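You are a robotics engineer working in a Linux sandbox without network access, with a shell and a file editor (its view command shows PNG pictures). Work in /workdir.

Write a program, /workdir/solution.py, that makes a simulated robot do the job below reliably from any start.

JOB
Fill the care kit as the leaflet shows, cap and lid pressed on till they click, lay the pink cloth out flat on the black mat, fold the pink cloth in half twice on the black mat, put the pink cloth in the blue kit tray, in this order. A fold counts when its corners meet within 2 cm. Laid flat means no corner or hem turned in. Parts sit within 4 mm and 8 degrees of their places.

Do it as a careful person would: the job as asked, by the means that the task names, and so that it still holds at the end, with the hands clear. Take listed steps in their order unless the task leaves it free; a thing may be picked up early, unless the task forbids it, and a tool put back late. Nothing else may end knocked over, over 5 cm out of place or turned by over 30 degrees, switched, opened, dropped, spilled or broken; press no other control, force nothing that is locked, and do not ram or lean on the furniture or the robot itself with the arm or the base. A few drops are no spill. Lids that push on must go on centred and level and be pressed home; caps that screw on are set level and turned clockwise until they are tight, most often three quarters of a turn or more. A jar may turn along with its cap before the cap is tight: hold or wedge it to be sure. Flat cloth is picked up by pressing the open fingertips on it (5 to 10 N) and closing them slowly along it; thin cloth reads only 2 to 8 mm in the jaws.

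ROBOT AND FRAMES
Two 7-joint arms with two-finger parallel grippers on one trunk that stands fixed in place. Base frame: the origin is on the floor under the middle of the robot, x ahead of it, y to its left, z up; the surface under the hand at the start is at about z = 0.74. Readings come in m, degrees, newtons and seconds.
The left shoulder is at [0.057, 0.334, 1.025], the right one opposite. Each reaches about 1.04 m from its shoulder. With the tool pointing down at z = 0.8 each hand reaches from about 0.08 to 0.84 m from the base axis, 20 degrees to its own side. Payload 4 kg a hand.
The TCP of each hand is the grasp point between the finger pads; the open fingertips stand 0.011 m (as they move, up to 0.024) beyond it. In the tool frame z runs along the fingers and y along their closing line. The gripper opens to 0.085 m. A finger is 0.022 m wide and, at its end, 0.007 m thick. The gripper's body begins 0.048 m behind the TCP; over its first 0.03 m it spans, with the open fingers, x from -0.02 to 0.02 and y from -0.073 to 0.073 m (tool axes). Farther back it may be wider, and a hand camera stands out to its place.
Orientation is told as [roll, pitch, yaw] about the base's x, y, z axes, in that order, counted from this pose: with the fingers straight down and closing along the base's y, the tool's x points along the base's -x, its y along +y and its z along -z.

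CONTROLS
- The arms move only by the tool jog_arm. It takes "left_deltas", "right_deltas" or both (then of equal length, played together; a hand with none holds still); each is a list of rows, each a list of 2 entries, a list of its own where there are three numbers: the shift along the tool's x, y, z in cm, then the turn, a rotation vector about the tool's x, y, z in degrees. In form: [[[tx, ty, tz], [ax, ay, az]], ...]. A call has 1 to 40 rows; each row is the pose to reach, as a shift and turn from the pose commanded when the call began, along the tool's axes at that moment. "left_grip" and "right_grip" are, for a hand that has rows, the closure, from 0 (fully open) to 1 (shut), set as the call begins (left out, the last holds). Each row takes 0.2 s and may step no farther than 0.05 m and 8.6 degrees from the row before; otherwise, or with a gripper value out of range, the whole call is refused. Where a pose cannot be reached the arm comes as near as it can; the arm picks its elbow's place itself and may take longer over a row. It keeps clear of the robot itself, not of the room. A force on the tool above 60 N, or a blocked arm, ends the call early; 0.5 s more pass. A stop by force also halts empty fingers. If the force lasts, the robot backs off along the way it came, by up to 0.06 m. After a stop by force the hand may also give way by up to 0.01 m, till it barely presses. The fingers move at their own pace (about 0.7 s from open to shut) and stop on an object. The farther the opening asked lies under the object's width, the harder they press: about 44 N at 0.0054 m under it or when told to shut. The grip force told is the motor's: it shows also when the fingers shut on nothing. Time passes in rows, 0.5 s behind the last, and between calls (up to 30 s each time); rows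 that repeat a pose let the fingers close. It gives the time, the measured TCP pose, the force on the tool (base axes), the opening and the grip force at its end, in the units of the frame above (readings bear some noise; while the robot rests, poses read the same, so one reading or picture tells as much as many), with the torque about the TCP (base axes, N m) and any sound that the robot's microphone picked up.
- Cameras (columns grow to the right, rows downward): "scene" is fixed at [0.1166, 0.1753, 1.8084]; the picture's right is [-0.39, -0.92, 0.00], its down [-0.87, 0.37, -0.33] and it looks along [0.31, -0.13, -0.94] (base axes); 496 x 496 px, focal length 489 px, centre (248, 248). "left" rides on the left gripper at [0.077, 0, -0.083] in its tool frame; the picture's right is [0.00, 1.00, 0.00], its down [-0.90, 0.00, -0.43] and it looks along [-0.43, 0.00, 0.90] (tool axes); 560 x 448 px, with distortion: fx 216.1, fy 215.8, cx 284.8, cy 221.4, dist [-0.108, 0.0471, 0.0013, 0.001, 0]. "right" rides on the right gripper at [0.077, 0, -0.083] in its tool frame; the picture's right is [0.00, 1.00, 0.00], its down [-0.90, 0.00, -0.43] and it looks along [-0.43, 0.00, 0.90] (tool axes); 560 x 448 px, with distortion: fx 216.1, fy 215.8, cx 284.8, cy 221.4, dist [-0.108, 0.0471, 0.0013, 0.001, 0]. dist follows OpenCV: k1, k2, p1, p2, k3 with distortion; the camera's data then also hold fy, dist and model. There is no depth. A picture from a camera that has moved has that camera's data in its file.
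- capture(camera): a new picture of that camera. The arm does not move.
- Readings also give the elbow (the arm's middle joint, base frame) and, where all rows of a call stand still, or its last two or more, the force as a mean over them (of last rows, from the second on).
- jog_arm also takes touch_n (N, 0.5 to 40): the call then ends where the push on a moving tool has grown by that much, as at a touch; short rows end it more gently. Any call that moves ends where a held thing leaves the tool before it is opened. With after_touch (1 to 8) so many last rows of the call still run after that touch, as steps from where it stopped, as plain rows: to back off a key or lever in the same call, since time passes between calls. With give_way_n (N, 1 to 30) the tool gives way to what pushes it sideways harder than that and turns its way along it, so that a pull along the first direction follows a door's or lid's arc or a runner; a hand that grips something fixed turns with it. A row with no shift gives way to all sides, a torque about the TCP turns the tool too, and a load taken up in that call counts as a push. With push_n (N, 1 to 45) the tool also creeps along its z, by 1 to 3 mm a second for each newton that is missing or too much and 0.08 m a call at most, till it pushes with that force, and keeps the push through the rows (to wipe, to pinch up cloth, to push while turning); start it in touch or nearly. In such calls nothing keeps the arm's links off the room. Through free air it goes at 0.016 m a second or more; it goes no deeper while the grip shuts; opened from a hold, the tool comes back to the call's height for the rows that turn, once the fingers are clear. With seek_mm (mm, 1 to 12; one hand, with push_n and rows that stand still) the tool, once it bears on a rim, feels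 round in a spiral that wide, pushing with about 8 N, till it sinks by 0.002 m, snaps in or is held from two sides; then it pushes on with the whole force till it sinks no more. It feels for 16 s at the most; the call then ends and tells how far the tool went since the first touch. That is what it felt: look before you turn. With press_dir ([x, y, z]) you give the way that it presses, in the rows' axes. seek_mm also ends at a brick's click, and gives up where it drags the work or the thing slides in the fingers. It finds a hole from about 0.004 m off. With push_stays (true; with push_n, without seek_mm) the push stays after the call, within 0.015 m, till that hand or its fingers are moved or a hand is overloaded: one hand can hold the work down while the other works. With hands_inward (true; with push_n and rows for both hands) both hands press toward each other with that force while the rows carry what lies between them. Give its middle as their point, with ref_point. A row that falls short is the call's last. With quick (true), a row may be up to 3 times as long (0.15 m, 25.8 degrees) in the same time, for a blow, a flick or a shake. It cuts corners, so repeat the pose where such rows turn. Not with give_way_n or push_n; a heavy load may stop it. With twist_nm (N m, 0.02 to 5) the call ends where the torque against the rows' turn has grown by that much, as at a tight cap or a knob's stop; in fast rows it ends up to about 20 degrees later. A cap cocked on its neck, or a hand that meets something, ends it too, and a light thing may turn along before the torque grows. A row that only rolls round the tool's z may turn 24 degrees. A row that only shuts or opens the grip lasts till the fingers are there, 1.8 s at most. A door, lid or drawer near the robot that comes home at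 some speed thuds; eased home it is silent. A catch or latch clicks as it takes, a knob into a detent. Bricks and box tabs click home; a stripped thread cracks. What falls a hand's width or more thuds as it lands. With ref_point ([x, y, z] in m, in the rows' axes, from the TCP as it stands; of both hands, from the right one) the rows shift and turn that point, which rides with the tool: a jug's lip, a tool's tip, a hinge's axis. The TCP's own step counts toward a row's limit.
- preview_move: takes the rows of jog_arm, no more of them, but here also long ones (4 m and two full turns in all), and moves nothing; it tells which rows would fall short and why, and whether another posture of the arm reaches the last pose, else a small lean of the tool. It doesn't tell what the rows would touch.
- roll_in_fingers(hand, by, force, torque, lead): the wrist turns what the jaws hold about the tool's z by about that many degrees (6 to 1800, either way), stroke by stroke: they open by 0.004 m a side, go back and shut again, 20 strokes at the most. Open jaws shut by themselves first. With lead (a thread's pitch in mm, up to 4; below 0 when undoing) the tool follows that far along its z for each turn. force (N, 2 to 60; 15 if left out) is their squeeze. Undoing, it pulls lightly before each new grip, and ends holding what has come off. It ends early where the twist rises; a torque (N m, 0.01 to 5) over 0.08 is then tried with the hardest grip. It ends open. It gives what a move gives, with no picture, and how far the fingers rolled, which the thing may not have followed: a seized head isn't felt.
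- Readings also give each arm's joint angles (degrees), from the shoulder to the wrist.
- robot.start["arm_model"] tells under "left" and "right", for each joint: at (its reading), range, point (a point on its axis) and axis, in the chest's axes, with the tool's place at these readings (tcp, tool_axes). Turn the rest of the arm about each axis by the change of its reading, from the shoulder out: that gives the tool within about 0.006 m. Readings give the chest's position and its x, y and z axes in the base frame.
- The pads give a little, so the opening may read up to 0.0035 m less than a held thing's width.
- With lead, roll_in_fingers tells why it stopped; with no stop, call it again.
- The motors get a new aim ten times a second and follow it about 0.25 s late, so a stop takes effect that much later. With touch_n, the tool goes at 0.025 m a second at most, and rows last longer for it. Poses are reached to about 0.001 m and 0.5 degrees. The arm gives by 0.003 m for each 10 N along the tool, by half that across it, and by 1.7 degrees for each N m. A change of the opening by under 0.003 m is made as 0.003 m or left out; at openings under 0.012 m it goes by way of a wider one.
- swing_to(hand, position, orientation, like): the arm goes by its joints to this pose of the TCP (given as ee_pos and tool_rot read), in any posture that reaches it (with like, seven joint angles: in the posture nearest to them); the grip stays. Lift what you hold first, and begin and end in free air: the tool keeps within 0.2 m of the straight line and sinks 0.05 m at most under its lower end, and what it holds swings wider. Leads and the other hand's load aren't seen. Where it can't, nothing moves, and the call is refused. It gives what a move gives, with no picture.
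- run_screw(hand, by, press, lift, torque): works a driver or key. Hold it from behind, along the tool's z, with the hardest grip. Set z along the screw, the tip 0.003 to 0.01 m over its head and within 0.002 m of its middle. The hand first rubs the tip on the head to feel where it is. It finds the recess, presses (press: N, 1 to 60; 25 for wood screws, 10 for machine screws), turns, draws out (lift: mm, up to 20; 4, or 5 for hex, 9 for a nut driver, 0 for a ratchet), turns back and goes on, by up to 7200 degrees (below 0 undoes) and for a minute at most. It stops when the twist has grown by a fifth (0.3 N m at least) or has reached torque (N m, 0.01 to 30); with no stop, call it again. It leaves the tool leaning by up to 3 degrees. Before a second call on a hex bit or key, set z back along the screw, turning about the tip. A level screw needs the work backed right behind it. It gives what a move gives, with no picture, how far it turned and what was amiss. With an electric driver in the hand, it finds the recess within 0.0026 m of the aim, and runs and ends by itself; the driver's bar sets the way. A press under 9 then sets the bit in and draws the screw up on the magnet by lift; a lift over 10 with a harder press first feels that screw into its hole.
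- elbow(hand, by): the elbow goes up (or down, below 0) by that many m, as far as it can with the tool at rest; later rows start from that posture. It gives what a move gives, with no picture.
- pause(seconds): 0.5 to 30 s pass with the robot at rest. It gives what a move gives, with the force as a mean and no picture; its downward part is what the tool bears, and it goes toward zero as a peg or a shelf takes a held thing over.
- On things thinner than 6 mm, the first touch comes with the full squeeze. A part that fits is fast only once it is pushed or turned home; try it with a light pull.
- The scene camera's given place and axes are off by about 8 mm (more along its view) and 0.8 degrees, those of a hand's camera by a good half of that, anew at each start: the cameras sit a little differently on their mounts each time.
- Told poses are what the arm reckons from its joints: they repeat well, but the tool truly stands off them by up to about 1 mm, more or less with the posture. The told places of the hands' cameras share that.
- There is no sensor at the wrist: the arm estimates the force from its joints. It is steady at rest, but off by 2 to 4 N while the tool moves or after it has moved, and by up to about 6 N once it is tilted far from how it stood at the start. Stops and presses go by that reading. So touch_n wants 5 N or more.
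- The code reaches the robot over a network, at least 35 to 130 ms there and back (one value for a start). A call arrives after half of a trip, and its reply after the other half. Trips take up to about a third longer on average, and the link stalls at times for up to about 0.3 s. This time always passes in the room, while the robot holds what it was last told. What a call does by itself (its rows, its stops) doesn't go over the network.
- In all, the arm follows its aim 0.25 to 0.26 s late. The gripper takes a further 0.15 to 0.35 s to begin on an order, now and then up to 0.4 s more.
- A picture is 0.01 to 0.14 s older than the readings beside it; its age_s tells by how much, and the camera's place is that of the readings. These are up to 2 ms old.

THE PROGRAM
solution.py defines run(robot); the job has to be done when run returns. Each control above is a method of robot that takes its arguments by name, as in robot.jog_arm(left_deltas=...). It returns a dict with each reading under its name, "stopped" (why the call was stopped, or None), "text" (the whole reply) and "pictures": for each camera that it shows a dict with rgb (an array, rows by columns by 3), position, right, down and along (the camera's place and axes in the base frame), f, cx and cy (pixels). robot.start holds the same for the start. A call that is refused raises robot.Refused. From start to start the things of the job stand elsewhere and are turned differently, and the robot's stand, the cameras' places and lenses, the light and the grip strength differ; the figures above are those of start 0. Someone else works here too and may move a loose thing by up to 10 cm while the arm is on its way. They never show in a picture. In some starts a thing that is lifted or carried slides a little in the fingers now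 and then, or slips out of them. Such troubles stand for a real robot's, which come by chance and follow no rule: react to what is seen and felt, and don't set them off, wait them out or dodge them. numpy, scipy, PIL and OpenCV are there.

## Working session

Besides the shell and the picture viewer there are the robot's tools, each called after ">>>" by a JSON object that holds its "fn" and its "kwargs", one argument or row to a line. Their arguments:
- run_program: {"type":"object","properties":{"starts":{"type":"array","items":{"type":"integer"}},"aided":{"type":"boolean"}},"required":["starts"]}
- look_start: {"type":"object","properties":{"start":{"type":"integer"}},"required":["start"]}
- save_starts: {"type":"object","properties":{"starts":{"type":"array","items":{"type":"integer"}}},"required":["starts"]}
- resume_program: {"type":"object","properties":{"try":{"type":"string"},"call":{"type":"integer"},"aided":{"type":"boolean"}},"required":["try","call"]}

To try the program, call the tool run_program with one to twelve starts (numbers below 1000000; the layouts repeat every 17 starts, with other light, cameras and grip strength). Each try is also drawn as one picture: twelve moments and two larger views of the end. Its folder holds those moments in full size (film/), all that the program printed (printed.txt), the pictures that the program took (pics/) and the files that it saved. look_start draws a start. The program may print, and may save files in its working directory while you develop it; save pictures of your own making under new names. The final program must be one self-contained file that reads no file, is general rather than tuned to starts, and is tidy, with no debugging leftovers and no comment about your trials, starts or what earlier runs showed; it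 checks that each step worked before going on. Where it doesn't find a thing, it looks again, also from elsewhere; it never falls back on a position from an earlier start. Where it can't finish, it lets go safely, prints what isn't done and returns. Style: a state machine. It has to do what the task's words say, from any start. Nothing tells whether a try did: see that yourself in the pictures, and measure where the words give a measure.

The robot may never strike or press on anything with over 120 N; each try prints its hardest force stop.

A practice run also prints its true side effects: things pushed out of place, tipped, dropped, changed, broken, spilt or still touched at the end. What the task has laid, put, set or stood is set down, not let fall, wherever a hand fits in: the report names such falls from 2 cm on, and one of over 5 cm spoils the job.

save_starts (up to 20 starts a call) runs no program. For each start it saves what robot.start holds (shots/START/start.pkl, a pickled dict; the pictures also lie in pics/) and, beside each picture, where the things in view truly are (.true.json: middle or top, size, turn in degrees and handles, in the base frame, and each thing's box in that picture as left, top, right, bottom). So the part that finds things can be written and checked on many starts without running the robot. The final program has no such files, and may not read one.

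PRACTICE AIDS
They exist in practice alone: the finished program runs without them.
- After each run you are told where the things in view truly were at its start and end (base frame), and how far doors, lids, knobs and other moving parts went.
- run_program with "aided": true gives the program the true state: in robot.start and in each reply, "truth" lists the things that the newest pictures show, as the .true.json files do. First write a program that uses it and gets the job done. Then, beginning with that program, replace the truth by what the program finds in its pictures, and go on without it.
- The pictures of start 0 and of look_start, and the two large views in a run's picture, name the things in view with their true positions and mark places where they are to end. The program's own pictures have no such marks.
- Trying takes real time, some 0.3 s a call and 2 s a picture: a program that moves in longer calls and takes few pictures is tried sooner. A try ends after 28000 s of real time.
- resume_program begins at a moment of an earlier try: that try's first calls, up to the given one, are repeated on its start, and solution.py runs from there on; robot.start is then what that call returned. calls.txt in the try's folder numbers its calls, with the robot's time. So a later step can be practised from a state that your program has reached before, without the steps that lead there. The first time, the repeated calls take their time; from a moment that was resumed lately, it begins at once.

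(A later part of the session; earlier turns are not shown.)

```bash
cd /workdir; grep "^LAY" runs/047*/log.txt | sed 's|runs/047_start||; s|/log.txt:LAY||' | sort -k2,3 | cut -c1-150; grep -h "Not done\|Interrupted" runs/047*/log.txt | cut -c1-100| sort | uniq -c
```

```text
11 A37 flip=0 a0=0.87 d0=[10, 22] jaws=[1.6, 2.1] gap=276 -> a=0.84 open=0.85 held_z=[9, 19] sides=[221, 271, 228, 294]
3 A37 flip=0 a0=0.94 d0=[18, 25] jaws=[2.0, 2.5] gap=247 -> a=0.91 open=0.91 held_z=[4, 1] sides=[247, 292, 242, 277]
6 A37 flip=0 a0=0.94 d0=[23, 18] jaws=[1.9, 2.3] gap=247 -> a=0.92 open=0.94 held_z=[16, 1] sides=[252, 274, 277, 271]
10 A37 flip=1 a0=0.93 d0=[19, 19] jaws=[1.5, 2.0] gap=257 -> a=0.86 open=0.87 held_z=[2, 6] sides=[238, 279, 211, 259]
3 A37 flip=1 a0=0.91 d0=[8, 18] jaws=[1.5, 2.5] gap=264 -> a=0.78 open=0.79 held_z=[5, 2] sides=[214, 255, 232, 283]
1 D28 flip=0 a0=0.70 d0=[13, 9] jaws=[0.0, 0.8] MISS
10 D28 flip=0 a0=0.86 d0=[19, 14] jaws=[0.0, 1.5] MISS
3 D28 flip=0 a0=0.94 d0=[8, 11] jaws=[0.0, 0.0] MISS
1 D28 flip=1 a0=0.66 d0=[11, 11] jaws=[0.0, 0.0] MISS
10 D28 flip=1 a0=0.80 d0=[7, 8] jaws=[0.0, 0.0] MISS
10 D28 flip=1 a0=0.85 d0=[10, 8] jaws=[2.7, 1.5] gap=242 -> a=0.95 open=0.97 held_z=[14, 11] sides=[283, 295, 259, 246]
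6 D28 flip=1 a0=0.87 d0=[8, 9] jaws=[1.9, 1.5] gap=264 -> a=0.84 open=0.87 held_z=[3, 2] sides=[222, 286, 227, 275]
8 D28 flip=1 a0=0.77 d0=[12, 11] jaws=[1.6, 1.6] gap=265 -> a=0.97 open=0.98 held_z=[11, 11] sides=[288, 282, 274, 279]
11 D36 flip=0 a0=0.91 d0=[37, 11] jaws=[2.9, 2.1] gap=254 -> a=0.85 open=0.87 held_z=[16, 25] sides=[262, 252, 237, 281]
6 D36 flip=0 a0=0.94 d0=[15, 15] jaws=[0.0, 1.9] MISS
9 D36 flip=0 a0=0.50 d0=[14, 16] jaws=[1.9, 2.4] gap=282 -> a=0.51 open=0.53 held_z=[8, 1] sides=[233, 137, 271, 282]
1 D36 flip=1 a0=0.70 d0=[14, 12] jaws=[2.1, 1.7] gap=259 -> a=0.94 open=0.96 held_z=[23, 2] sides=[289, 264, 258, 283]
1 D36 flip=1 a0=0.74 d0=[10, 16] jaws=[0.8, 1.7] gap=233 -> a=0.52 open=0.55 held_z=[1, 11] sides=[273, 183, 178, 195]
11 D36 flip=1 a0=0.85 d0=[12, 13] jaws=[2.1, 1.6] gap=278 -> a=0.95 open=0.97 held_z=[10, 11] sides=[279, 284, 281, 280]
2 D36 flip=1 a0=0.78 d0=[15, 15] jaws=[1.6, 0.0] MISS
5 D36 flip=1 a0=0.82 d0=[14, 13] jaws=[1.6, 0.6] gap=282 -> a=0.48 open=0.47 held_z=[26, 1] sides=[149, 276, 266, 93]
6 D36 flip=1 a0=0.97 d0=[16, 15] jaws=[1.5, 1.5] gap=259 -> a=0.94 open=0.96 held_z=[12, 10] sides=[266, 270, 275, 283]
6 D44 flip=0 a0=0.94 d0=[18, 17] jaws=[1.5, 1.5] gap=282 -> a=0.94 open=0.94 held_z=[11, 2] sides=[293, 267, 249, 284]
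10 D44 flip=1 a0=0.80 d0=[14, 17] jaws=[2.0, 1.5] gap=253 -> a=0.97 open=0.97 held_z=[7, 11] sides=[282, 291, 275, 248]
10 D44 flip=1 a0=0.95 d0=[16, 16] jaws=[2.0, 2.0] gap=277 -> a=0.94 open=0.94 held_z=[13, 12] sides=[270, 278, 236, 243]
10 D44 flip=1 a0=0.97 d0=[15, 17] jaws=[2.0, 2.0] gap=253 -> a=0.97 open=0.97 held_z=[13, 20] sides=[284, 271, 260, 258]
11 D44 flip=1 a0=0.75 d0=[17, 17] jaws=[1.6, 1.6] gap=253 -> a=0.93 open=0.95 held_z=[23, 11] sides=[249, 294, 276, 239]
11 D44 flip=1 a0=0.93 d0=[18, 9] jaws=[1.6, 2.1] gap=236 -> a=0.91 open=0.94 held_z=[19, 10] sides=[273, 253, 251, 265]
11 D44 flip=1 a0=0.95 d0=[17, 20] jaws=[1.6, 1.6] gap=233 -> a=0.87 open=0.86 held_z=[2, 14] sides=[225, 271, 234, 290]
3 D44 flip=1 a0=0.97 d0=[16, 31] jaws=[1.5, 2.0] gap=247 -> a=0.94 open=0.94 held_z=[5, 1] sides=[258, 273, 269, 285]
5 D44 flip=1 a0=0.75 d0=[15, 19] jaws=[0.0, 1.6] MISS
6 D44 flip=1 a0=0.80 d0=[20, 19] jaws=[1.5, 1.5] gap=259 -> a=0.97 open=0.99 held_z=[18, 11] sides=[283, 294, 282, 258]
9 D44 flip=1 a0=0.68 d0=[22, 17] jaws=[1.6, 1.6] gap=246 -> a=0.92 open=0.95 held_z=[13, 15] sides=[258, 279, 286, 267]
3 DS36 flip=0 a0=0.74 d0=[20, 13] jaws=[1.5, 1.5] gap=282 -> a=0.97 open=0.98 held_z=[10, 18] sides=[270, 285, 289, 272]
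0 DS36 flip=1 a0=0.86 d0=[21, 17] jaws=[0.0, 2.0] MISS
1 DS36 flip=1 a0=0.72 d0=[9, 15] jaws=[0.0, 1.7] MISS
10 DS36 flip=1 a0=0.97 d0=[8, 10] jaws=[3.5, 2.0] gap=263 -> a=0.93 open=0.94 held_z=[15, 13] sides=[281, 285, 255, 242]
0 L40 flip=0 a0=0.89 d0=[21, 12] jaws=[1.7, 1.7] gap=252 -> a=0.89 open=0.91 held_z=[1, 1] sides=[283, 277, 269, 245]
2 L40 flip=0 a0=0.77 d0=[36, 36] jaws=[2.3, 4.7] gap=204 -> a=0.73 open=0.76 held_z=[4, 37] sides=[196, 279, 177, 225]
6 L40 flip=0 a0=0.92 d0=[25, 15] jaws=[2.3, 1.5] gap=242 -> a=0.87 open=0.9 held_z=[11, 13] sides=[243, 275, 240, 285]
8 L40 flip=0 a0=0.71 d0=[22, 20] jaws=[2.0, 2.0] gap=220 -> a=0.90 open=0.93 held_z=[1, 1] sides=[282, 280, 248, 273]
8 L40 flip=0 a0=0.77 d0=[30, 40] jaws=[2.4, 6.8] gap=238 -> a=0.76 open=0.78 held_z=[19, 24] sides=[262, 174, 288, 188]
8 L40 flip=0 a0=0.90 d0=[20, 17] jaws=[2.0, 2.0] gap=223 -> a=0.91 open=0.94 held_z=[1, 1] sides=[285, 287, 242, 273]
0 L40 flip=1 a0=0.95 d0=[32, 20] jaws=[1.3, 1.7] gap=263 -> a=0.78 open=0.8 held_z=[9, 28] sides=[286, 176, 278, 210]
11 L40 flip=1 a0=0.84 d0=[16, 20] jaws=[1.6, 0.0] MISS
2 L40 flip=1 a0=0.73 d0=[21, 20] jaws=[2.1, 2.1] gap=221 -> a=0.78 open=0.8 held_z=[2, 21] sides=[209, 294, 192, 254]
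3 L40 flip=1 a0=0.73 d0=[19, 17] jaws=[1.5, 0.0] MISS
5 L40 flip=1 a0=0.65 d0=[20, 57] jaws=[1.9, 3.2] gap=244 -> a=0.64 open=0.66 held_z=[1, 25] sides=[81, 274, 186, 262]
8 L40 flip=1 a0=0.91 d0=[29, 22] jaws=[2.0, 2.0] gap=223 -> a=0.77 open=0.79 held_z=[18, 1] sides=[271, 186, 295, 201]
8 L40 flip=1 a0=0.97 d0=[22, 21] jaws=[1.6, 2.0] gap=228 -> a=0.77 open=0.8 held_z=[15, 1] sides=[268, 184, 288, 204]
0 S35 flip=0 a0=0.89 d0=[20, 9] jaws=[1.7, 0.0] MISS
3 S35 flip=0 a0=0.97 d0=[16, 18] jaws=[1.5, 0.0] MISS
0 S35 flip=1 a0=0.46 d0=[21, 36] jaws=[2.0, 2.0] gap=262 -> a=0.86 open=0.88 held_z=[17, 11] sides=[296, 285, 279, 248]
0 S35 flip=1 a0=0.90 d0=[26, 15] jaws=[2.0, 1.7] gap=258 -> a=0.95 open=0.96 held_z=[10, 18] sides=[264, 289, 292, 261]
11 S35 flip=1 a0=0.75 d0=[18, 19] jaws=[2.1, 0.0] MISS
9 S35 flip=1 a0=0.61 d0=[19, 17] jaws=[1.6, 0.0] MISS
      4 Interrupted: the hand fell short
     10 Not done: too many tries: spread
```

```bash
cd /workdir && ls && wc -l src/*.py dev/*.py && cat src/00_head.py src/10_hands.py
```

```text
__pycache__
dev
pics
runs
shots
solution.py
src
start0
v
    85 src/00_head.py
   185 src/10_hands.py
   161 src/20_view.py
   182 src/30_kitsee.py
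   190 src/40_cloth.py
   238 src/50_job.py
   194 src/60_clothmoves.py
   191 src/61_clothjob.py
    10 src/90_run.py
    25 dev/base3.py
    75 dev/base5.py
    28 dev/base8.py
    24 dev/e11.py
    45 dev/e12.py
    13 dev/e13.py
     8 dev/e14.py
     6 dev/e15.py
    23 dev/e16.py
    19 dev/e17.py
     4 dev/e18.py
    59 dev/e19.py
    26 dev/evalspot.py
    75 dev/exp1.py
    18 dev/exp10.py
    24 dev/exp2.py
   126 dev/exp3.py
    70 dev/exp4.py
   138 dev/exp5.py
    31 dev/exp6.py
    40 dev/exp7.py
    38 dev/exp8.py
    26 dev/exp9.py
    36 dev/f2.py
    12 dev/inhand.py
    71 dev/lib0.py
   173 dev/lib1.py
     9 dev/look1.py
    17 dev/mm.py
    16 dev/mo.py
    23 dev/mont.py
     9 dev/nokit.py
    24 dev/off.py
   823 dev/old_built.py
    15 dev/p2.py
    28 dev/p3.py
    17 dev/res.py
   106 dev/spy.py
    89 dev/vis1.py
    10 dev/zoom.py
     8 dev/zs.py
  3863 total
"""Fills the care kit, then lays the pink cloth flat, folds it twice and puts it in the tray.

The job is a state machine (class Job). Every state looks before it acts and looks again
afterwards; what it sees decides which state comes next. Lengths are in m, angles in degrees.
"""
import itertools
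import math
from dataclasses import dataclass, replace

import cv2
import numpy as np
from scipy.ndimage import distance_transform_edt, gaussian_filter1d, map_coordinates
from scipy.optimize import least_squares
from scipy.spatial.transform import Rotation

TABLE = 0.74
UP = np.array([0.0, 0.0, 1.0])
SHOULDER = {'left': np.array([0.06, 0.33, 1.025]), 'right': np.array([0.06, -0.33, 1.025])}
CAMERA_ON_TOOL = np.array([0.077, 0.0, -0.083])
FULL_OPENING = 0.085


# ---------------------------------------------------------------------------- geometry

def norm(v):
    return np.linalg.norm(v, axis=-1)


def unit(v):
    return v / norm(v)[..., None]


def bearing(v):
    return math.degrees(math.atan2(v[1], v[0]))


def towards(angle):
    return np.array([math.cos(math.radians(angle)), math.sin(math.radians(angle)), 0.0])


def wrap(angle):
    return (angle + 180) % 360 - 180


def at(point, z):
    return np.array([point[0], point[1], z], float)


def spin(angle):
    c, s, _ = towards(angle)
    return np.array([[c, -s, 0], [s, c, 0], [0, 0, 1]])


def ring(count):
    """Level unit vectors all the way round."""
    return np.array([towards(360 * k / count) for k in range(count)])


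def grid(half, step):
    """Level offsets that cover a square, row by row."""
    ticks = np.arange(-half, half + step / 2, step)
    return np.stack(np.meshgrid(ticks, ticks, [0.0], indexing='ij'), -1).reshape(-1, 3)


def square(values):
    """Values that belong to a grid, as an image."""
    return values.reshape(2 * (math.isqrt(len(values)),) + values.shape[1:])


def ramp(value, zero, one):
    """0 at zero, 1 at one, a straight line between them."""
    return np.clip((value - zero) / (one - zero), 0, 1)


@dataclass(frozen=True, eq=False)
class Place:
    """Where a flat thing lies and how it is turned."""
    origin: np.ndarray
    turn: float = 0.0

    def world(self, local):
        return self.origin + np.asarray(local) @ spin(self.turn).T

    def local(self, point):
        return (point - self.origin) @ spin(self.turn)


# ---------------------------------------------------------------------------- hands

SHORT = 'the hand fell short'


class Interrupted(Exception):
    """A move did not get where it should: something was in the way, or left the fingers."""


class GiveUp(Exception):
    """The job cannot be finished."""


def tip_length(opening):
    """How far the fingertips stand beyond the grasp point."""
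    return 0.0245 - 0.0135 * (opening / FULL_OPENING) ** 3


def hand_pieces(opening):
    """Points all over each piece of the hand (fingers, body, wrist, camera), in the tool's axes."""
    gap, tip = opening / 2, tip_length(opening)
    boxes = [((-0.011, 0.011), (gap, gap + 0.008), (-0.016, tip)),
             ((-0.012, 0.012), (gap, gap + 0.018), (-0.026, -0.012)),
             ((-0.020, 0.020), (gap * 0.8, gap + 0.032), (-0.048, -0.026)),
             ((-0.020, 0.020), (0, 0.073), (-0.080, -0.048)),
             ((-0.040, 0.040), (0, 0.060), (-0.200, -0.080)),
             ((0.040, 0.100), (0, 0.030), (-0.120, -0.066))]
    halves = [np.array(list(itertools.product(*(np.linspace(low, high, 2 + int((high - low) / 0.014))
                                                for low, high in box)))) for box in boxes]
    return [half * [1, side, 1] for half in halves for side in (1, -1)]


@dataclass(frozen=True, eq=False)
class Pose:
    """A hand's grasp point. Its camera stands out toward heading and the fingers close across that;
    pitch leans the fingers toward the heading, roll to the left of it."""
    point: np.ndarray
    heading: float = 0.0
    pitch: float = 0.0
    roll: float = 0.0

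    @property
    def angles(self):
        return np.array([self.heading, self.pitch, self.roll])

    @property
    def axes(self):
        turn = Rotation.from_euler('xyz', [self.roll, -self.pitch, self.heading], degrees=True)
        return turn.as_matrix() * [1, -1, -1]

    @property
    def tip(self):
        return self.point + self.axes[:, 2] * tip_length(0)

    def shifted(self, shift):
        return replace(self, point=self.point + shift)

    def at_least(self, z):
        return self.shifted(UP * max(0, z - self.point[2]))

    def holding(self, on_tool, point):
        """The same attitude, with the point on_tool (in the tool's axes) at point."""
        return replace(self, point=point - self.axes @ on_tool)

    def blend(self, other, share):
        return Pose(self.point + (other.point - self.point) * share,
                    *(self.angles + (other.angles - self.angles) * share))


def azimuth(hand, point):
    return bearing(point - SHOULDER[hand])


def reachable(hand, pose):
    wrist = norm(pose.point - 0.31 * pose.axes[:, 2] - SHOULDER[hand])
    return 0.28 < wrist < 0.712 and abs(pose.heading - azimuth(hand, pose.point)) <= 135


LEANS = sorted(itertools.product(range(-60, 61, 3), repeat=2), key=lambda lean: math.hypot(*lean))


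def reaching(hand, on_tool, point, heading, pitch=0.0):
    """The pose that has on_tool at point and leans no more than the arm needs."""
    poses = (Pose(point, heading, pitch + p, r).holding(on_tool, point) for p, r in LEANS)
    return next((pose for pose in poses if reachable(hand, pose)), Pose(point, heading, pitch).holding(on_tool, point))


class Hands:
    """Both arms, moved in base coordinates."""

    def __init__(self, robot):
        self.robot = robot
        self.reading = robot.start
        self.mounts = {hand: np.zeros(6) for hand in SHOULDER}
        self.pose = {hand: self.measured(hand) for hand in SHOULDER}  # as last commanded

    def measured(self, hand):
        point = np.array(self.reading[hand + '_ee_pos'], float)
        roll, pitch, yaw = self.reading[hand + '_tool_rot']
        ahead = azimuth(hand, point)
        return Pose(point, ahead + wrap(yaw + 180 - ahead), pitch, -roll)

    def track(self, hand, aim):
        """Keeps the commanded pose, and lets the readings slowly correct it."""
        now = self.measured(hand)
        close = norm(now.point - aim.point) < 0.002 and norm(now.angles - aim.angles) < 1.2
        self.pose[hand] = aim.blend(now, 0.2) if close else now

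    def opening(self, hand):
        return self.reading[hand + '_gripper_width']

    def look(self, hand):
        picture = self.robot.capture(camera=hand)['pictures'][hand]
        return View(picture, self.measured(hand), self.opening(hand), self.mounts[hand])

    def heard_click(self):
        return any(word in self.reading['text'].partition('heard')[2] for word in ('snap', 'click'))

    def play(self, paths, opening=None, **options):
        """Runs a list of poses for each hand, one a row. Returns why it stopped early, or None."""
        for first in range(0, len(next(iter(paths.values()))), 40):
            call = {}
            for hand, path in paths.items():
                now = self.pose[hand]
                call[hand + '_deltas'] = [[((pose.point - now.point) @ now.axes * 100).tolist(),
                                           Rotation.from_matrix(now.axes.T @ pose.axes).as_rotvec(degrees=True).tolist()]
                                          for pose in path[first:first + 40]]
                if opening is not None:
                    call[hand + '_grip'] = float(np.clip(1 - opening / FULL_OPENING, 0, 1))
            self.reading = self.robot.jog_arm(**call, **options)
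            for hand, path in paths.items():
                aim = path[first:first + 40][-1]
                self.track(hand, aim)
                if self.reading['stopped'] or norm(self.pose[hand].point - aim.point) > 0.008 and 'push_n' not in options:
                    return self.reading['stopped'] or SHORT
        return None

    def paths(self, ways, step):
        """Straight lines through each hand's waypoints, cut into rows that keep the hands in step."""
        ways = {hand: [self.pose[hand]] + (way if isinstance(way, list) else [way]) for hand, way in ways.items()}
        paths = {hand: [] for hand in ways}
        for k in range(1, len(next(iter(ways.values())))):
            rows = max(math.ceil(max(norm(way[k].point - way[k - 1].point) / step,
                                     norm(way[k].angles - way[k - 1].angles) / 7.2, 0.01)) for way in ways.values())
            for hand, way in ways.items():
                paths[hand] += [way[k - 1].blend(way[k], (row + 1) / rows) for row in range(rows)]
        return paths

    def move(self, step=0.04, opening=None, **ways):
        """Moves through free air; a hand is given a pose or a list of them."""
        paths = self.paths(ways, step)
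        stopped = self.play({hand: path + path[-1:] for hand, path in paths.items()}, opening)
        if stopped == SHORT:  # after a press the arm's aim lies deeper than its readings
            stopped = self.play(self.paths({hand: path[-1] for hand, path in paths.items()}, step), opening)
        if stopped:
            raise Interrupted(stopped)

    def feel(self, hand, pose, force=6):
        """Moves slowly toward pose; tells whether the hand met something on the way."""
        return bool(self.play(self.paths({hand: pose}, 0.004), touch_n=force))

    def press(self, hand, force, rows, opening=None, **options):
        """Presses straight down through the rows: a list of poses, or a number of rows to stand still for."""
        now = self.pose[hand]
        path = [now] * rows if isinstance(rows, int) else rows
        return self.play({hand: path}, opening, push_n=force, press_dir=(-UP @ now.axes).tolist(), **options)

    def bear_down(self, paths, opening=None):
        """Aims the hands at poses within the table, so that the arms' give sets the force on it."""
        self.play(paths, opening)
        if not self.reading['stopped']:
            self.pose.update({hand: path[-1] for hand, path in paths.items()})

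    def set_opening(self, opening, *hands):
        self.play({hand: [self.pose[hand]] for hand in hands}, opening)

    def swing(self, hand, pose):
        """Goes to pose by the joints, elbow up and the wrist in the middle of its range."""
        sign, ahead = (1 if hand == 'right' else -1), azimuth(hand, pose.point)
        self.reading = self.robot.swing_to(
            hand=hand, position=pose.point.tolist(), orientation=[-pose.roll, pose.pitch, wrap(pose.heading + 180)],
            like=[sign * ahead, 0, 0, 105, 0, 55, sign * (pose.heading - ahead)])
        self.track(hand, pose)
```

```bash
cd /workdir && cat src/60_clothmoves.py src/61_clothjob.py src/90_run.py
```

```text
@dataclass(frozen=True)
class Grip:
    """A way to pinch cloth at its edge: the inner finger pins it, the outer one ploughs the edge up into a ridge."""
    opening: float
    outside: float  # how far from the edge the outer finger starts
    roll: float  # lowers the outer finger to the mat while the inner one stands on the cloth


ONE_LAYER = Grip(0.044, 0.004, 0.5)
TWO_LAYERS = Grip(0.046, 0.003, 2.0)
FOUR_LAYERS = Grip(0.048, 0.005, 4.5)
INSET = 0.014  # from a corner to the middle of the fingers that hold it
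FLAP = 0.031  # how much cloth lies between the shut fingertips and the edge that they hold


@dataclass(frozen=True, eq=False)
class Hold:
    """A pinch: the open hand's pose on the cloth, and the way from its outer finger to its inner one."""
    pose: Pose
    inward: np.ndarray
    grip: Grip
    cost: float = 0.0
    turn: float = 0.0  # what the hand has to turn by afterwards

    def closed_to(self, opening, z):
        """The pose at this opening that leaves the inner finger where it was, with the fingertips at height z."""
        pose, grip = self.pose, self.grip
        spot = pose.point + pose.axes[:, 2] * tip_length(grip.opening) + self.inward * (grip.opening - opening) / 2
        roll = grip.roll * np.sign(self.inward @ towards(pose.heading + 90))
        return fingertips_on(at(spot, z), pose.heading, pose.pitch, roll, opening)


class ClothMoves(Machine):
    """What the hands can do with cloth. The left hand does the looking and most of the single-handed work."""

    def __init__(self, hands):
        super().__init__(hands)
        self.mat = self.room = self.shape = None

    def look_at_cloth(self, z=TABLE):
        """Looks at the mat, and from elsewhere if the cloth is not all in view there."""
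        best = None
        for x, y in ((0, 0), (0.3, 0.1), (0, -0.3), (0.1, 0.3), (-0.15, 0)):
            beyond = max(0, x - 0.14)
            pose = lookout('left', self.mat.world([x - beyond, y, 0]), 0.42, pitch=8 + 120 * beyond)
            view = self.look_from('left', pose, FULL_OPENING)
            shape, whole = cloth_shape(view, self.mat.world([x, y, 0]), self.room, z)
            if shape and (whole or best is None or shape.area > best.area):
                best = shape
            if whole:
                break
        if best is None:
            raise GiveUp('the cloth is nowhere to be seen')
        self.shape = best
        return best

    def come_down(self, hand, pose, opening):
        """Brings the hand over the cloth and down to a little above pose."""
        now, back = self.hands.pose[hand], -pose.axes[:, 2]
        above = pose.shifted(back * 0.05 + UP * 0.02)
        high = reaching(hand, np.zeros(3), above.at_least(OVER_PARTS + 0.04).point, pose.heading, pose.pitch)
        way = [high] if now.point[2] > OVER_PARTS else [now.at_least(TABLE + 0.06)]
        self.hands.move(**{hand: way + [above, pose.shifted(UP * 0.016)]}, opening=opening)

    def slide(self, way):
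        """Draws the cloth's top layer along with the shut left fingertips, through the given poses."""
        self.come_down('left', way[0], 0.0)
        self.hands.move(left=way[0].shifted(UP * 0.004), step=0.006)
        self.hands.press('left', 4, 3)
        sunk = self.hands.pose['left'].point - way[0].point
        path = self.hands.paths({'left': [pose.shifted(sunk) for pose in way[1:]]}, 0.01)['left']
        self.hands.press('left', 4, path)
        self.hands.move(left=self.hands.pose['left'].shifted(UP * 0.04))

    def sliding_way(self, start, end):
        """Poses that take the left fingertips from start to end, or None."""
        points = np.linspace(at(start, TABLE), at(end, TABLE), 2 + int(norm(end - start) / 0.1))
        ahead, ways = azimuth('left', points.mean(0)), []
        for turn in (0, 45, -45, 90, -90):
            way = [self.room.touching('left', point, ahead + turn) for point in points]
            if all(way):
                ways.append((max(norm(pose.angles[1:]) for pose in way) + abs(turn) / 5, way))
                if ways[-1][0] < 20:
                    break
        return min(ways, key=lambda option: option[0])[1] if ways else None

    def holds_at(self, hand, edge, inward, grip, slacks=(0,)):
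        """The pinches that the hand can make at this point of an edge."""
        for flip, slack in itertools.product((90, -90), slacks):
            closing = spin(slack) @ inward
            spot = at(edge + closing * (grip.opening / 2 - grip.outside - 0.011 * abs(towards(slack)[1])), TABLE)
            ahead = azimuth(hand, spot)
            heading = ahead + wrap(bearing(closing) + flip - ahead)
            pose = self.room.touching(hand, spot, heading, grip.opening, level=True, most=45)
            if pose:
                yield Hold(pose, closing, grip, abs(slack) / 15 + (pose.pitch / 30) ** 2 + abs(heading - ahead) / 200)

    def best_hold(self, hand, edge, inward, grip):
        return min(self.holds_at(hand, edge, inward, grip, (0, 12, -12)), key=lambda hold: hold.cost, default=None)

    def pinch(self, holds):
        """Presses the open fingertips down and closes them step by step. Tells whether all hands hold cloth."""
        def bear_down(opening, depths, shut=False):
            self.hands.bear_down({hand: [hold.closed_to(opening, levels[hand] - depth) for depth in depths]
                                  for hand, hold in holds.items()}, 0.0 if shut else opening)

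        widest = max(hold.grip.opening for hold in holds.values())
        levels = dict.fromkeys(holds, TABLE)
        for hand, hold in holds.items():
            self.come_down(hand, hold.closed_to(widest, TABLE), widest)
        bear_down(widest, (-0.009, -0.003, 0.002, 0.005, 0.005))
        for hand, hold in holds.items():
            levels[hand] += self.hands.measured(hand).point[2] - hold.closed_to(widest, TABLE).point[2]
        for opening in np.arange(widest - 0.006, 0.0115, -0.006):
            bear_down(opening, [0.004])
        bear_down(0.004, [0.002] * 3, shut=True)
        bear_down(0.004, [-0.003] * 2, shut=True)
        return self.holding(*holds)

    def holding(self, *hands):
        return all(self.hands.opening(hand) > 0.0003 for hand in hands)

    def let_go(self, *hands, wipe=np.zeros(3)):
        """Opens the hands a little and takes them off the cloth; the right one goes to rest."""
        self.hands.play({hand: [self.hands.pose[hand]] * 2 for hand in hands}, 0.03)
        self.hands.move(**{hand: [self.hands.pose[hand].shifted(wipe + UP * z) for z in (0, 0.05)] for hand in hands},
                        step=0.015)
        if 'right' in hands:
            now = self.hands.pose['right']
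            high = reaching('right', np.zeros(3), now.at_least(OVER_PARTS + 0.08).point - [0.03, 0, 0], now.heading)
            self.hands.move(right=[high, REST['right']])

    def carry(self, stations, step):
        self.hands.move(**{hand: [station[hand] for station in stations] for hand in stations[0]}, step=step)

    def arc(self, holds, starts, ends, stations):
        """For each station (share of the way, height): the hands' poses between their starts and ends."""
        return [{hand: reaching(hand, [0, 0, tip_length(0)],
                                at(starts[hand] + (ends[hand] - starts[hand]) * share, TABLE + height),
                                hold.pose.heading, hold.pose.pitch * (1 - share))
                 for hand, hold in holds.items()} for share, height in stations]

    def corner_hold(self, hand, tip, hem, side, goal):
        """The best pinch at a corner, whose hem must then be turned to point toward goal, or None."""
        turn = wrap(goal - bearing(hem))
        normal = unit(side - (side @ hem) * hem)
        ends = [azimuth(hand, self.mat.world([x, -0.13 * goal / 90, 0])) for x in (-0.2, 0.12)]
        options = [replace(hold, turn=turn, cost=hold.cost + extra)
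                   for inward, along, extra in ((normal, hem, 0.0), (hem, normal, ALONG_COST))
                   for hold in self.holds_at(hand, tip.point + INSET * along, inward, ONE_LAYER, (0, 15, -15))
                   if max(abs(hold.pose.heading + turn - end) for end in ends) < 135]
        return min(options, key=lambda hold: hold.cost, default=None)

    def pair_holds(self, first, second):
        """Holds for both hands at two tips that follow each other counterclockwise, or None."""
        ends, plans = [(first, first.ahead, first.behind), (second, second.behind, second.ahead)], []
        body = np.vstack(hand_pieces(ONE_LAYER.opening))[::3]
        for left, right in (ends, ends[::-1]):
            if left[0].point[1] > right[0].point[1] - 0.05:
                holds = {'left': self.corner_hold('left', *left, -90), 'right': self.corner_hold('right', *right, 90)}
                if all(holds.values()):
                    one, other = (hold.pose.point + body @ hold.pose.axes.T for hold in holds.values())
                    plans += [holds] * bool(norm(one[:, None] - other).min() > 0.07)
        return min(plans, key=lambda holds: sum(hold.cost for hold in holds.values()), default=None)

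    def pair_pose(self, headings, middle, gap, angle=90.0):
        """Both hands' poses with their fingertips gap apart round middle, the left one toward angle."""
        return {hand: reaching(hand, [0, 0, tip_length(0)], middle + side * gap / 2 * towards(angle), headings[hand])
                for hand, side in (('left', 1), ('right', -1))}

    def lay(self, holds):
        """Lifts the cloth by both holds, pulls its hem taut and lays it down away from the robot."""
        if not self.pinch(holds):
            return self.let_go(*holds)
        left, right = (self.hands.pose[hand].tip for hand in ('left', 'right'))
        gap, top = norm(left - right), self.mat.world([-0.21, LAY_Y, 0.33])
        stations = []
        for share, rise in ((0, 0.12), (0.25, 0.45), (0.5, 0.7), (0.75, 0.9), (1, 1)):
            headings = {hand: hold.pose.heading + share * hold.turn for hand, hold in holds.items()}
            middle = at((left + right) / 2 * (1 - share) + top * share, TABLE + 0.33 * rise)
            stations.append(self.pair_pose(headings, middle, gap, 90 + (1 - share) * (bearing(left - right) - 90)))
        self.carry(stations, 0.035)
        self.hands.feel('left', self.hands.pose['left'].shifted(towards(90) * max(0.01, 0.29 - gap)), 5)
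        gap = norm(self.hands.pose['left'].tip - self.hands.pose['right'].tip) - 0.006
        self.carry([self.pair_pose(headings, self.mat.world([x, LAY_Y, z]), gap)
                    for x, z in ((-0.21, 0.33), (-0.21, 0.275), (-0.08, 0.14), (0.07, 0.03), (0.105, 0.025), (0.1, 0.009))], 0.025)
        flipped = holds['left'].inward @ spin(-holds['left'].turn) @ towards(0) > 0.5
        self.let_go('left', 'right', wipe=towards(0) * 0.012 * flipped)


ALONG_COST = 2.0
LAY_Y = -0.015


class ClothJob(ClothMoves):
    """Lays the cloth flat, folds it twice and puts it in the tray."""

    def __init__(self, hands, tray, standing):
        super().__init__(hands)
        self.tray, self.standing = tray, standing
        self.history = []  # what was done to spread the cloth, and where
        self.corners = None  # of the cloth before the last fold

    # ---- finding the mat and the cloth

    def begin(self):
        self.hands.move(right=[self.hands.pose['right'].at_least(OVER_PARTS + 0.05), REST['right']])
        return self.calibrate

    def find_mat(self):
        for spot in ((0.48, 0.2), (0.4, 0.05), (0.55, 0.35), (0.6, 0.1)):
            view = self.look_from('left', lookout('left', spot, 0.48, pitch=10))
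            self.mat = spot_mat(view)
            if self.mat:
                return view
        raise GiveUp('the mat is nowhere to be seen')

    def calibrate(self):
        """Finds how the left camera sits on its hand, and what stands behind the mat."""
        self.count('calibrate', 3)
        views = [self.find_mat()]
        ahead = azimuth('left', self.mat.origin)
        for x, y, height, heading, pitch in ((0, 0, 0.26, ahead + 90, 0), (-0.03, 0, 0.26, ahead - 90, 0),
                                             (0, 0, 0.42, 0, 8), (0.08, -0.1, 0.42, 0, 25), (0.12, 0.15, 0.42, 0, 28)):
            views.append(self.look_from('left', lookout('left', self.mat.world([x, y, 0]), height, heading, pitch)))
        self.mat, mount, share = align(MAT_OUTLINE, self.mat, views, self.hands.mounts['left'])
        if share < 0.6:
            return self.calibrate
        self.hands.mounts['left'] = mount
        self.room = Room(self.mat, views, self.tray, self.standing)
        return self.inspect

    # ---- laying it flat

    def inspect(self):
        """Decides what the cloth needs next."""
        self.count('spread', MOST_SPREADS)
        shape = self.look_at_cloth()
        if shape.area > 0.072 and self.room.margin(shape.outline).min() > -0.02:
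            if shape.is_flat():
                return self.fold_once
            if self.since('pinch') < 2:
                return self.touch_up
        return self.spread

    def tried(self, what, point):
        """How often this was done near point lately."""
        return sum(done == what and norm(where - point) < 0.03 for done, where in self.history[-6:])

    def since(self, what):
        """How many other things were done since this was last done."""
        return sum(1 for _ in itertools.takewhile(lambda entry: entry[0] != what, self.history[::-1]))

    def spread(self):
        """Lays the cloth down by two neighbouring corners, or draws a corner out if no two are at hand."""
        shape, pairs = self.shape, []
        for first, second in itertools.permutations([tip for tip in shape.tips if tip.angle < 130], 2):
            span, beyond = second.point - first.point, shape.share_beyond(first.point, second.point)
            if 0.17 < norm(span) < 0.32 and beyond < 0.3:
                cost = (min(first.flaw, 5) + min(second.flaw, 5) + 10 * beyond + 2 * ramp(norm(span), 0.26, 0.17)
                        + abs(unit(span)[0]) ** 2 + self.tried('miss', first.point) + self.tried('miss', second.point))
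                pairs.append((cost, first, second))
        plans = [(cost + sum(hold.cost for hold in holds.values()) / 3, first, second, holds)
                 for cost, first, second in sorted(pairs, key=lambda pair: pair[0])[:5]
                 for holds in [self.pair_holds(first, second)] if holds]
        cost, first, second, holds = min(plans, key=lambda plan: plan[0], default=(math.inf, None, None, None))
        if cost > 6 + 2.5 * self.since('pinch') + 4 * (shape.area > 0.06) or self.room.margin(shape.middle) < 0.03:
            return self.draw_out
        self.history += [('miss', first.point), ('miss', second.point), ('pinch', shape.middle)]
        self.lay(holds)
        return self.inspect

    def draw_out(self):
        """Draws the most corner-like tip over the mat, so that the cloth trails out behind it."""
        shape, options = self.shape, []
        ends = self.mat.world(grid(0.18, 0.02))
        ends = ends[(ends[:, 0] < self.mat.origin[0] + 0.15) & (self.room.margin(ends) > 0.025)]
        for tip in shape.tips:
            start = tip.point + DRAW_INSET * unit(tip.ahead + tip.behind)
            way, length = unit(ends - start + 1e-9), norm(ends - start)
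            outward = unit(unit(tip.point - shape.middle) - 0.5 * unit(tip.ahead + tip.behind))
            middles = shape.middle + way * np.maximum(length - 0.06, 0)[:, None]
            cost = (min(tip.flaw, 5) + 5 * (1 - way @ outward) + 4 * ramp(length, 0.14, 0.0)
                    + 25 * norm(middles - self.mat.world([-0.01, -0.02, 0])) + 3 * self.tried('draw', tip.point))
            options.append((cost.min(), start, ends[cost.argmin()], tip))
        for _, start, end, tip in sorted(options, key=lambda option: option[0]):
            way = self.sliding_way(start, end)
            if way:
                self.history += [('draw', end + tip.point - start)]
                self.slide(way)
                return self.inspect
        raise GiveUp('the cloth is out of reach')

    def touch_up(self):
        """Draws the cloth away from where it falls most short of a square, which unrolls what is tucked under there."""
        away = -self.shape.worst_side()
        start = self.shape.hem(away, self.shape.middle) - away * 0.05
        way = self.sliding_way(start, start + away * 0.05)
        self.history += [('draw', start)]
        if way:
            self.slide(way)
        return self.inspect

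    # ---- folding it

    def fold_once(self):
        """Both hands carry the near corners onto the far ones."""
        self.corners = near_right, far_right, far_left, near_left = self.shape.corners()
        across = unit(near_left - near_right)
        inward = np.cross(across, UP)
        edges = {'left': near_left - across * INSET, 'right': near_right + across * INSET}
        holds = {hand: self.best_hold(hand, self.shape.hem(-inward, edge), inward, ONE_LAYER) for hand, edge in edges.items()}
        if not all(holds.values()):
            return self.spread
        if not self.pinch(holds):
            self.let_go(*holds)
            return self.inspect
        starts = {hand: self.hands.pose[hand].tip for hand in holds}
        ends = {'left': far_left - across * INSET - inward * FLAP, 'right': far_right + across * INSET - inward * FLAP}
        self.carry(self.arc(holds, starts, ends, ((0.12, 0.05), (0.4, 0.1))), 0.025)
        view = self.hands.look('left')
        for hand, first, last in (('left', 0.08, 0.3), ('right', 0.7, 0.92)):
            ends[hand] += inward * hem_shift(view, far_left + np.linspace(first, last, 9)[:, None] * (far_right - far_left), inward)
        self.carry(self.arc(holds, starts, ends, ((0.7, 0.09), (0.95, 0.04), (1, 0.009))), 0.02)
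        self.let_go('left', 'right', wipe=inward * 0.012)
        return self.check_once

    def check_once(self):
        self.look_at_cloth(TABLE + 0.003)
        return self.fold_twice

    def fold_twice(self):
        """The left hand carries the right end onto the left one."""
        self.corners = near_right, far_right, far_left, near_left = self.shape.corners()
        inward = unit(near_left + far_left - near_right - far_right)
        holds = {'left': self.best_hold('left', self.shape.hem(-inward, (near_right + far_right) / 2), inward, TWO_LAYERS)}
        self.pinch(holds)
        starts = {'left': self.hands.pose['left'].tip}
        ends = {'left': (far_left + near_left) / 2 - inward * (FLAP + 0.002)}
        self.carry(self.arc(holds, starts, ends, ((0.12, 0.045), (0.4, 0.09))), 0.02)
        view = self.hands.look('left')
        ends['left'] += inward * hem_shift(view, far_left + np.linspace(0.2, 0.8, 9)[:, None] * (near_left - far_left), inward)
        self.carry(self.arc(holds, starts, ends, ((0.7, 0.08), (0.95, 0.04), (1, 0.012))), 0.02)
        self.let_go('left', wipe=inward * 0.015)
        return self.check_twice

    def check_twice(self):
        self.look_at_cloth(TABLE + 0.005)
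        return self.stow

    # ---- putting it in the tray

    def stow(self):
        """Draws the folded cloth by its last fold over the tray's rim, so that its layers never hang free."""
        near_right, far_right, *_ = self.shape.corners()
        inward = np.cross(UP, unit(far_right - near_right))
        end = self.tray.world(COMPARTMENT + [0, -0.045, 0])
        hand = 'left' if end[1] + near_right[1] > 0 else 'right'
        if hand == 'right':
            self.hands.move(left=REST['left'])
        hold = self.best_hold(hand, self.shape.hem(-inward, (near_right + far_right) / 2), inward, FOUR_LAYERS)
        self.pinch({hand: hold})
        start = self.hands.pose[hand].tip
        way = [at(start - inward * 0.02, TABLE + 0.025), end + [0, 0.19, 0.045], end + [0, 0.03, 0.045], end + UP * 0.018]
        self.carry([{hand: reaching(hand, [0, 0, tip_length(0)], point, hold.pose.heading)} for point in way], 0.015)
        self.let_go(hand)
        return self.check_stowed

    def check_stowed(self):
        spot = self.tray.world(COMPARTMENT)
        view = self.look_from('left', lookout('left', spot + [0, 0.05, 0], 0.36, pitch=8), FULL_OPENING)
        cloth_shape(view, spot, self.room, TABLE + 0.01)

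    def recover(self):
        self.hands.set_opening(0.04, 'left', 'right')
        for hand in ('left', 'right'):
            self.hands.move(**{hand: self.hands.pose[hand].at_least(OVER_PARTS + 0.05)})
        self.hands.move(right=REST['right'])
        return self.inspect


MOST_SPREADS = 9
DRAW_INSET = 0.016


def run(robot):
    hands = Hands(robot)
    kit = KitJob(hands)
    try:
        kit.run()
        ClothJob(hands, kit.tray, kit.standing()).run()
    except GiveUp as reason:
        print('Not done:', reason)
```

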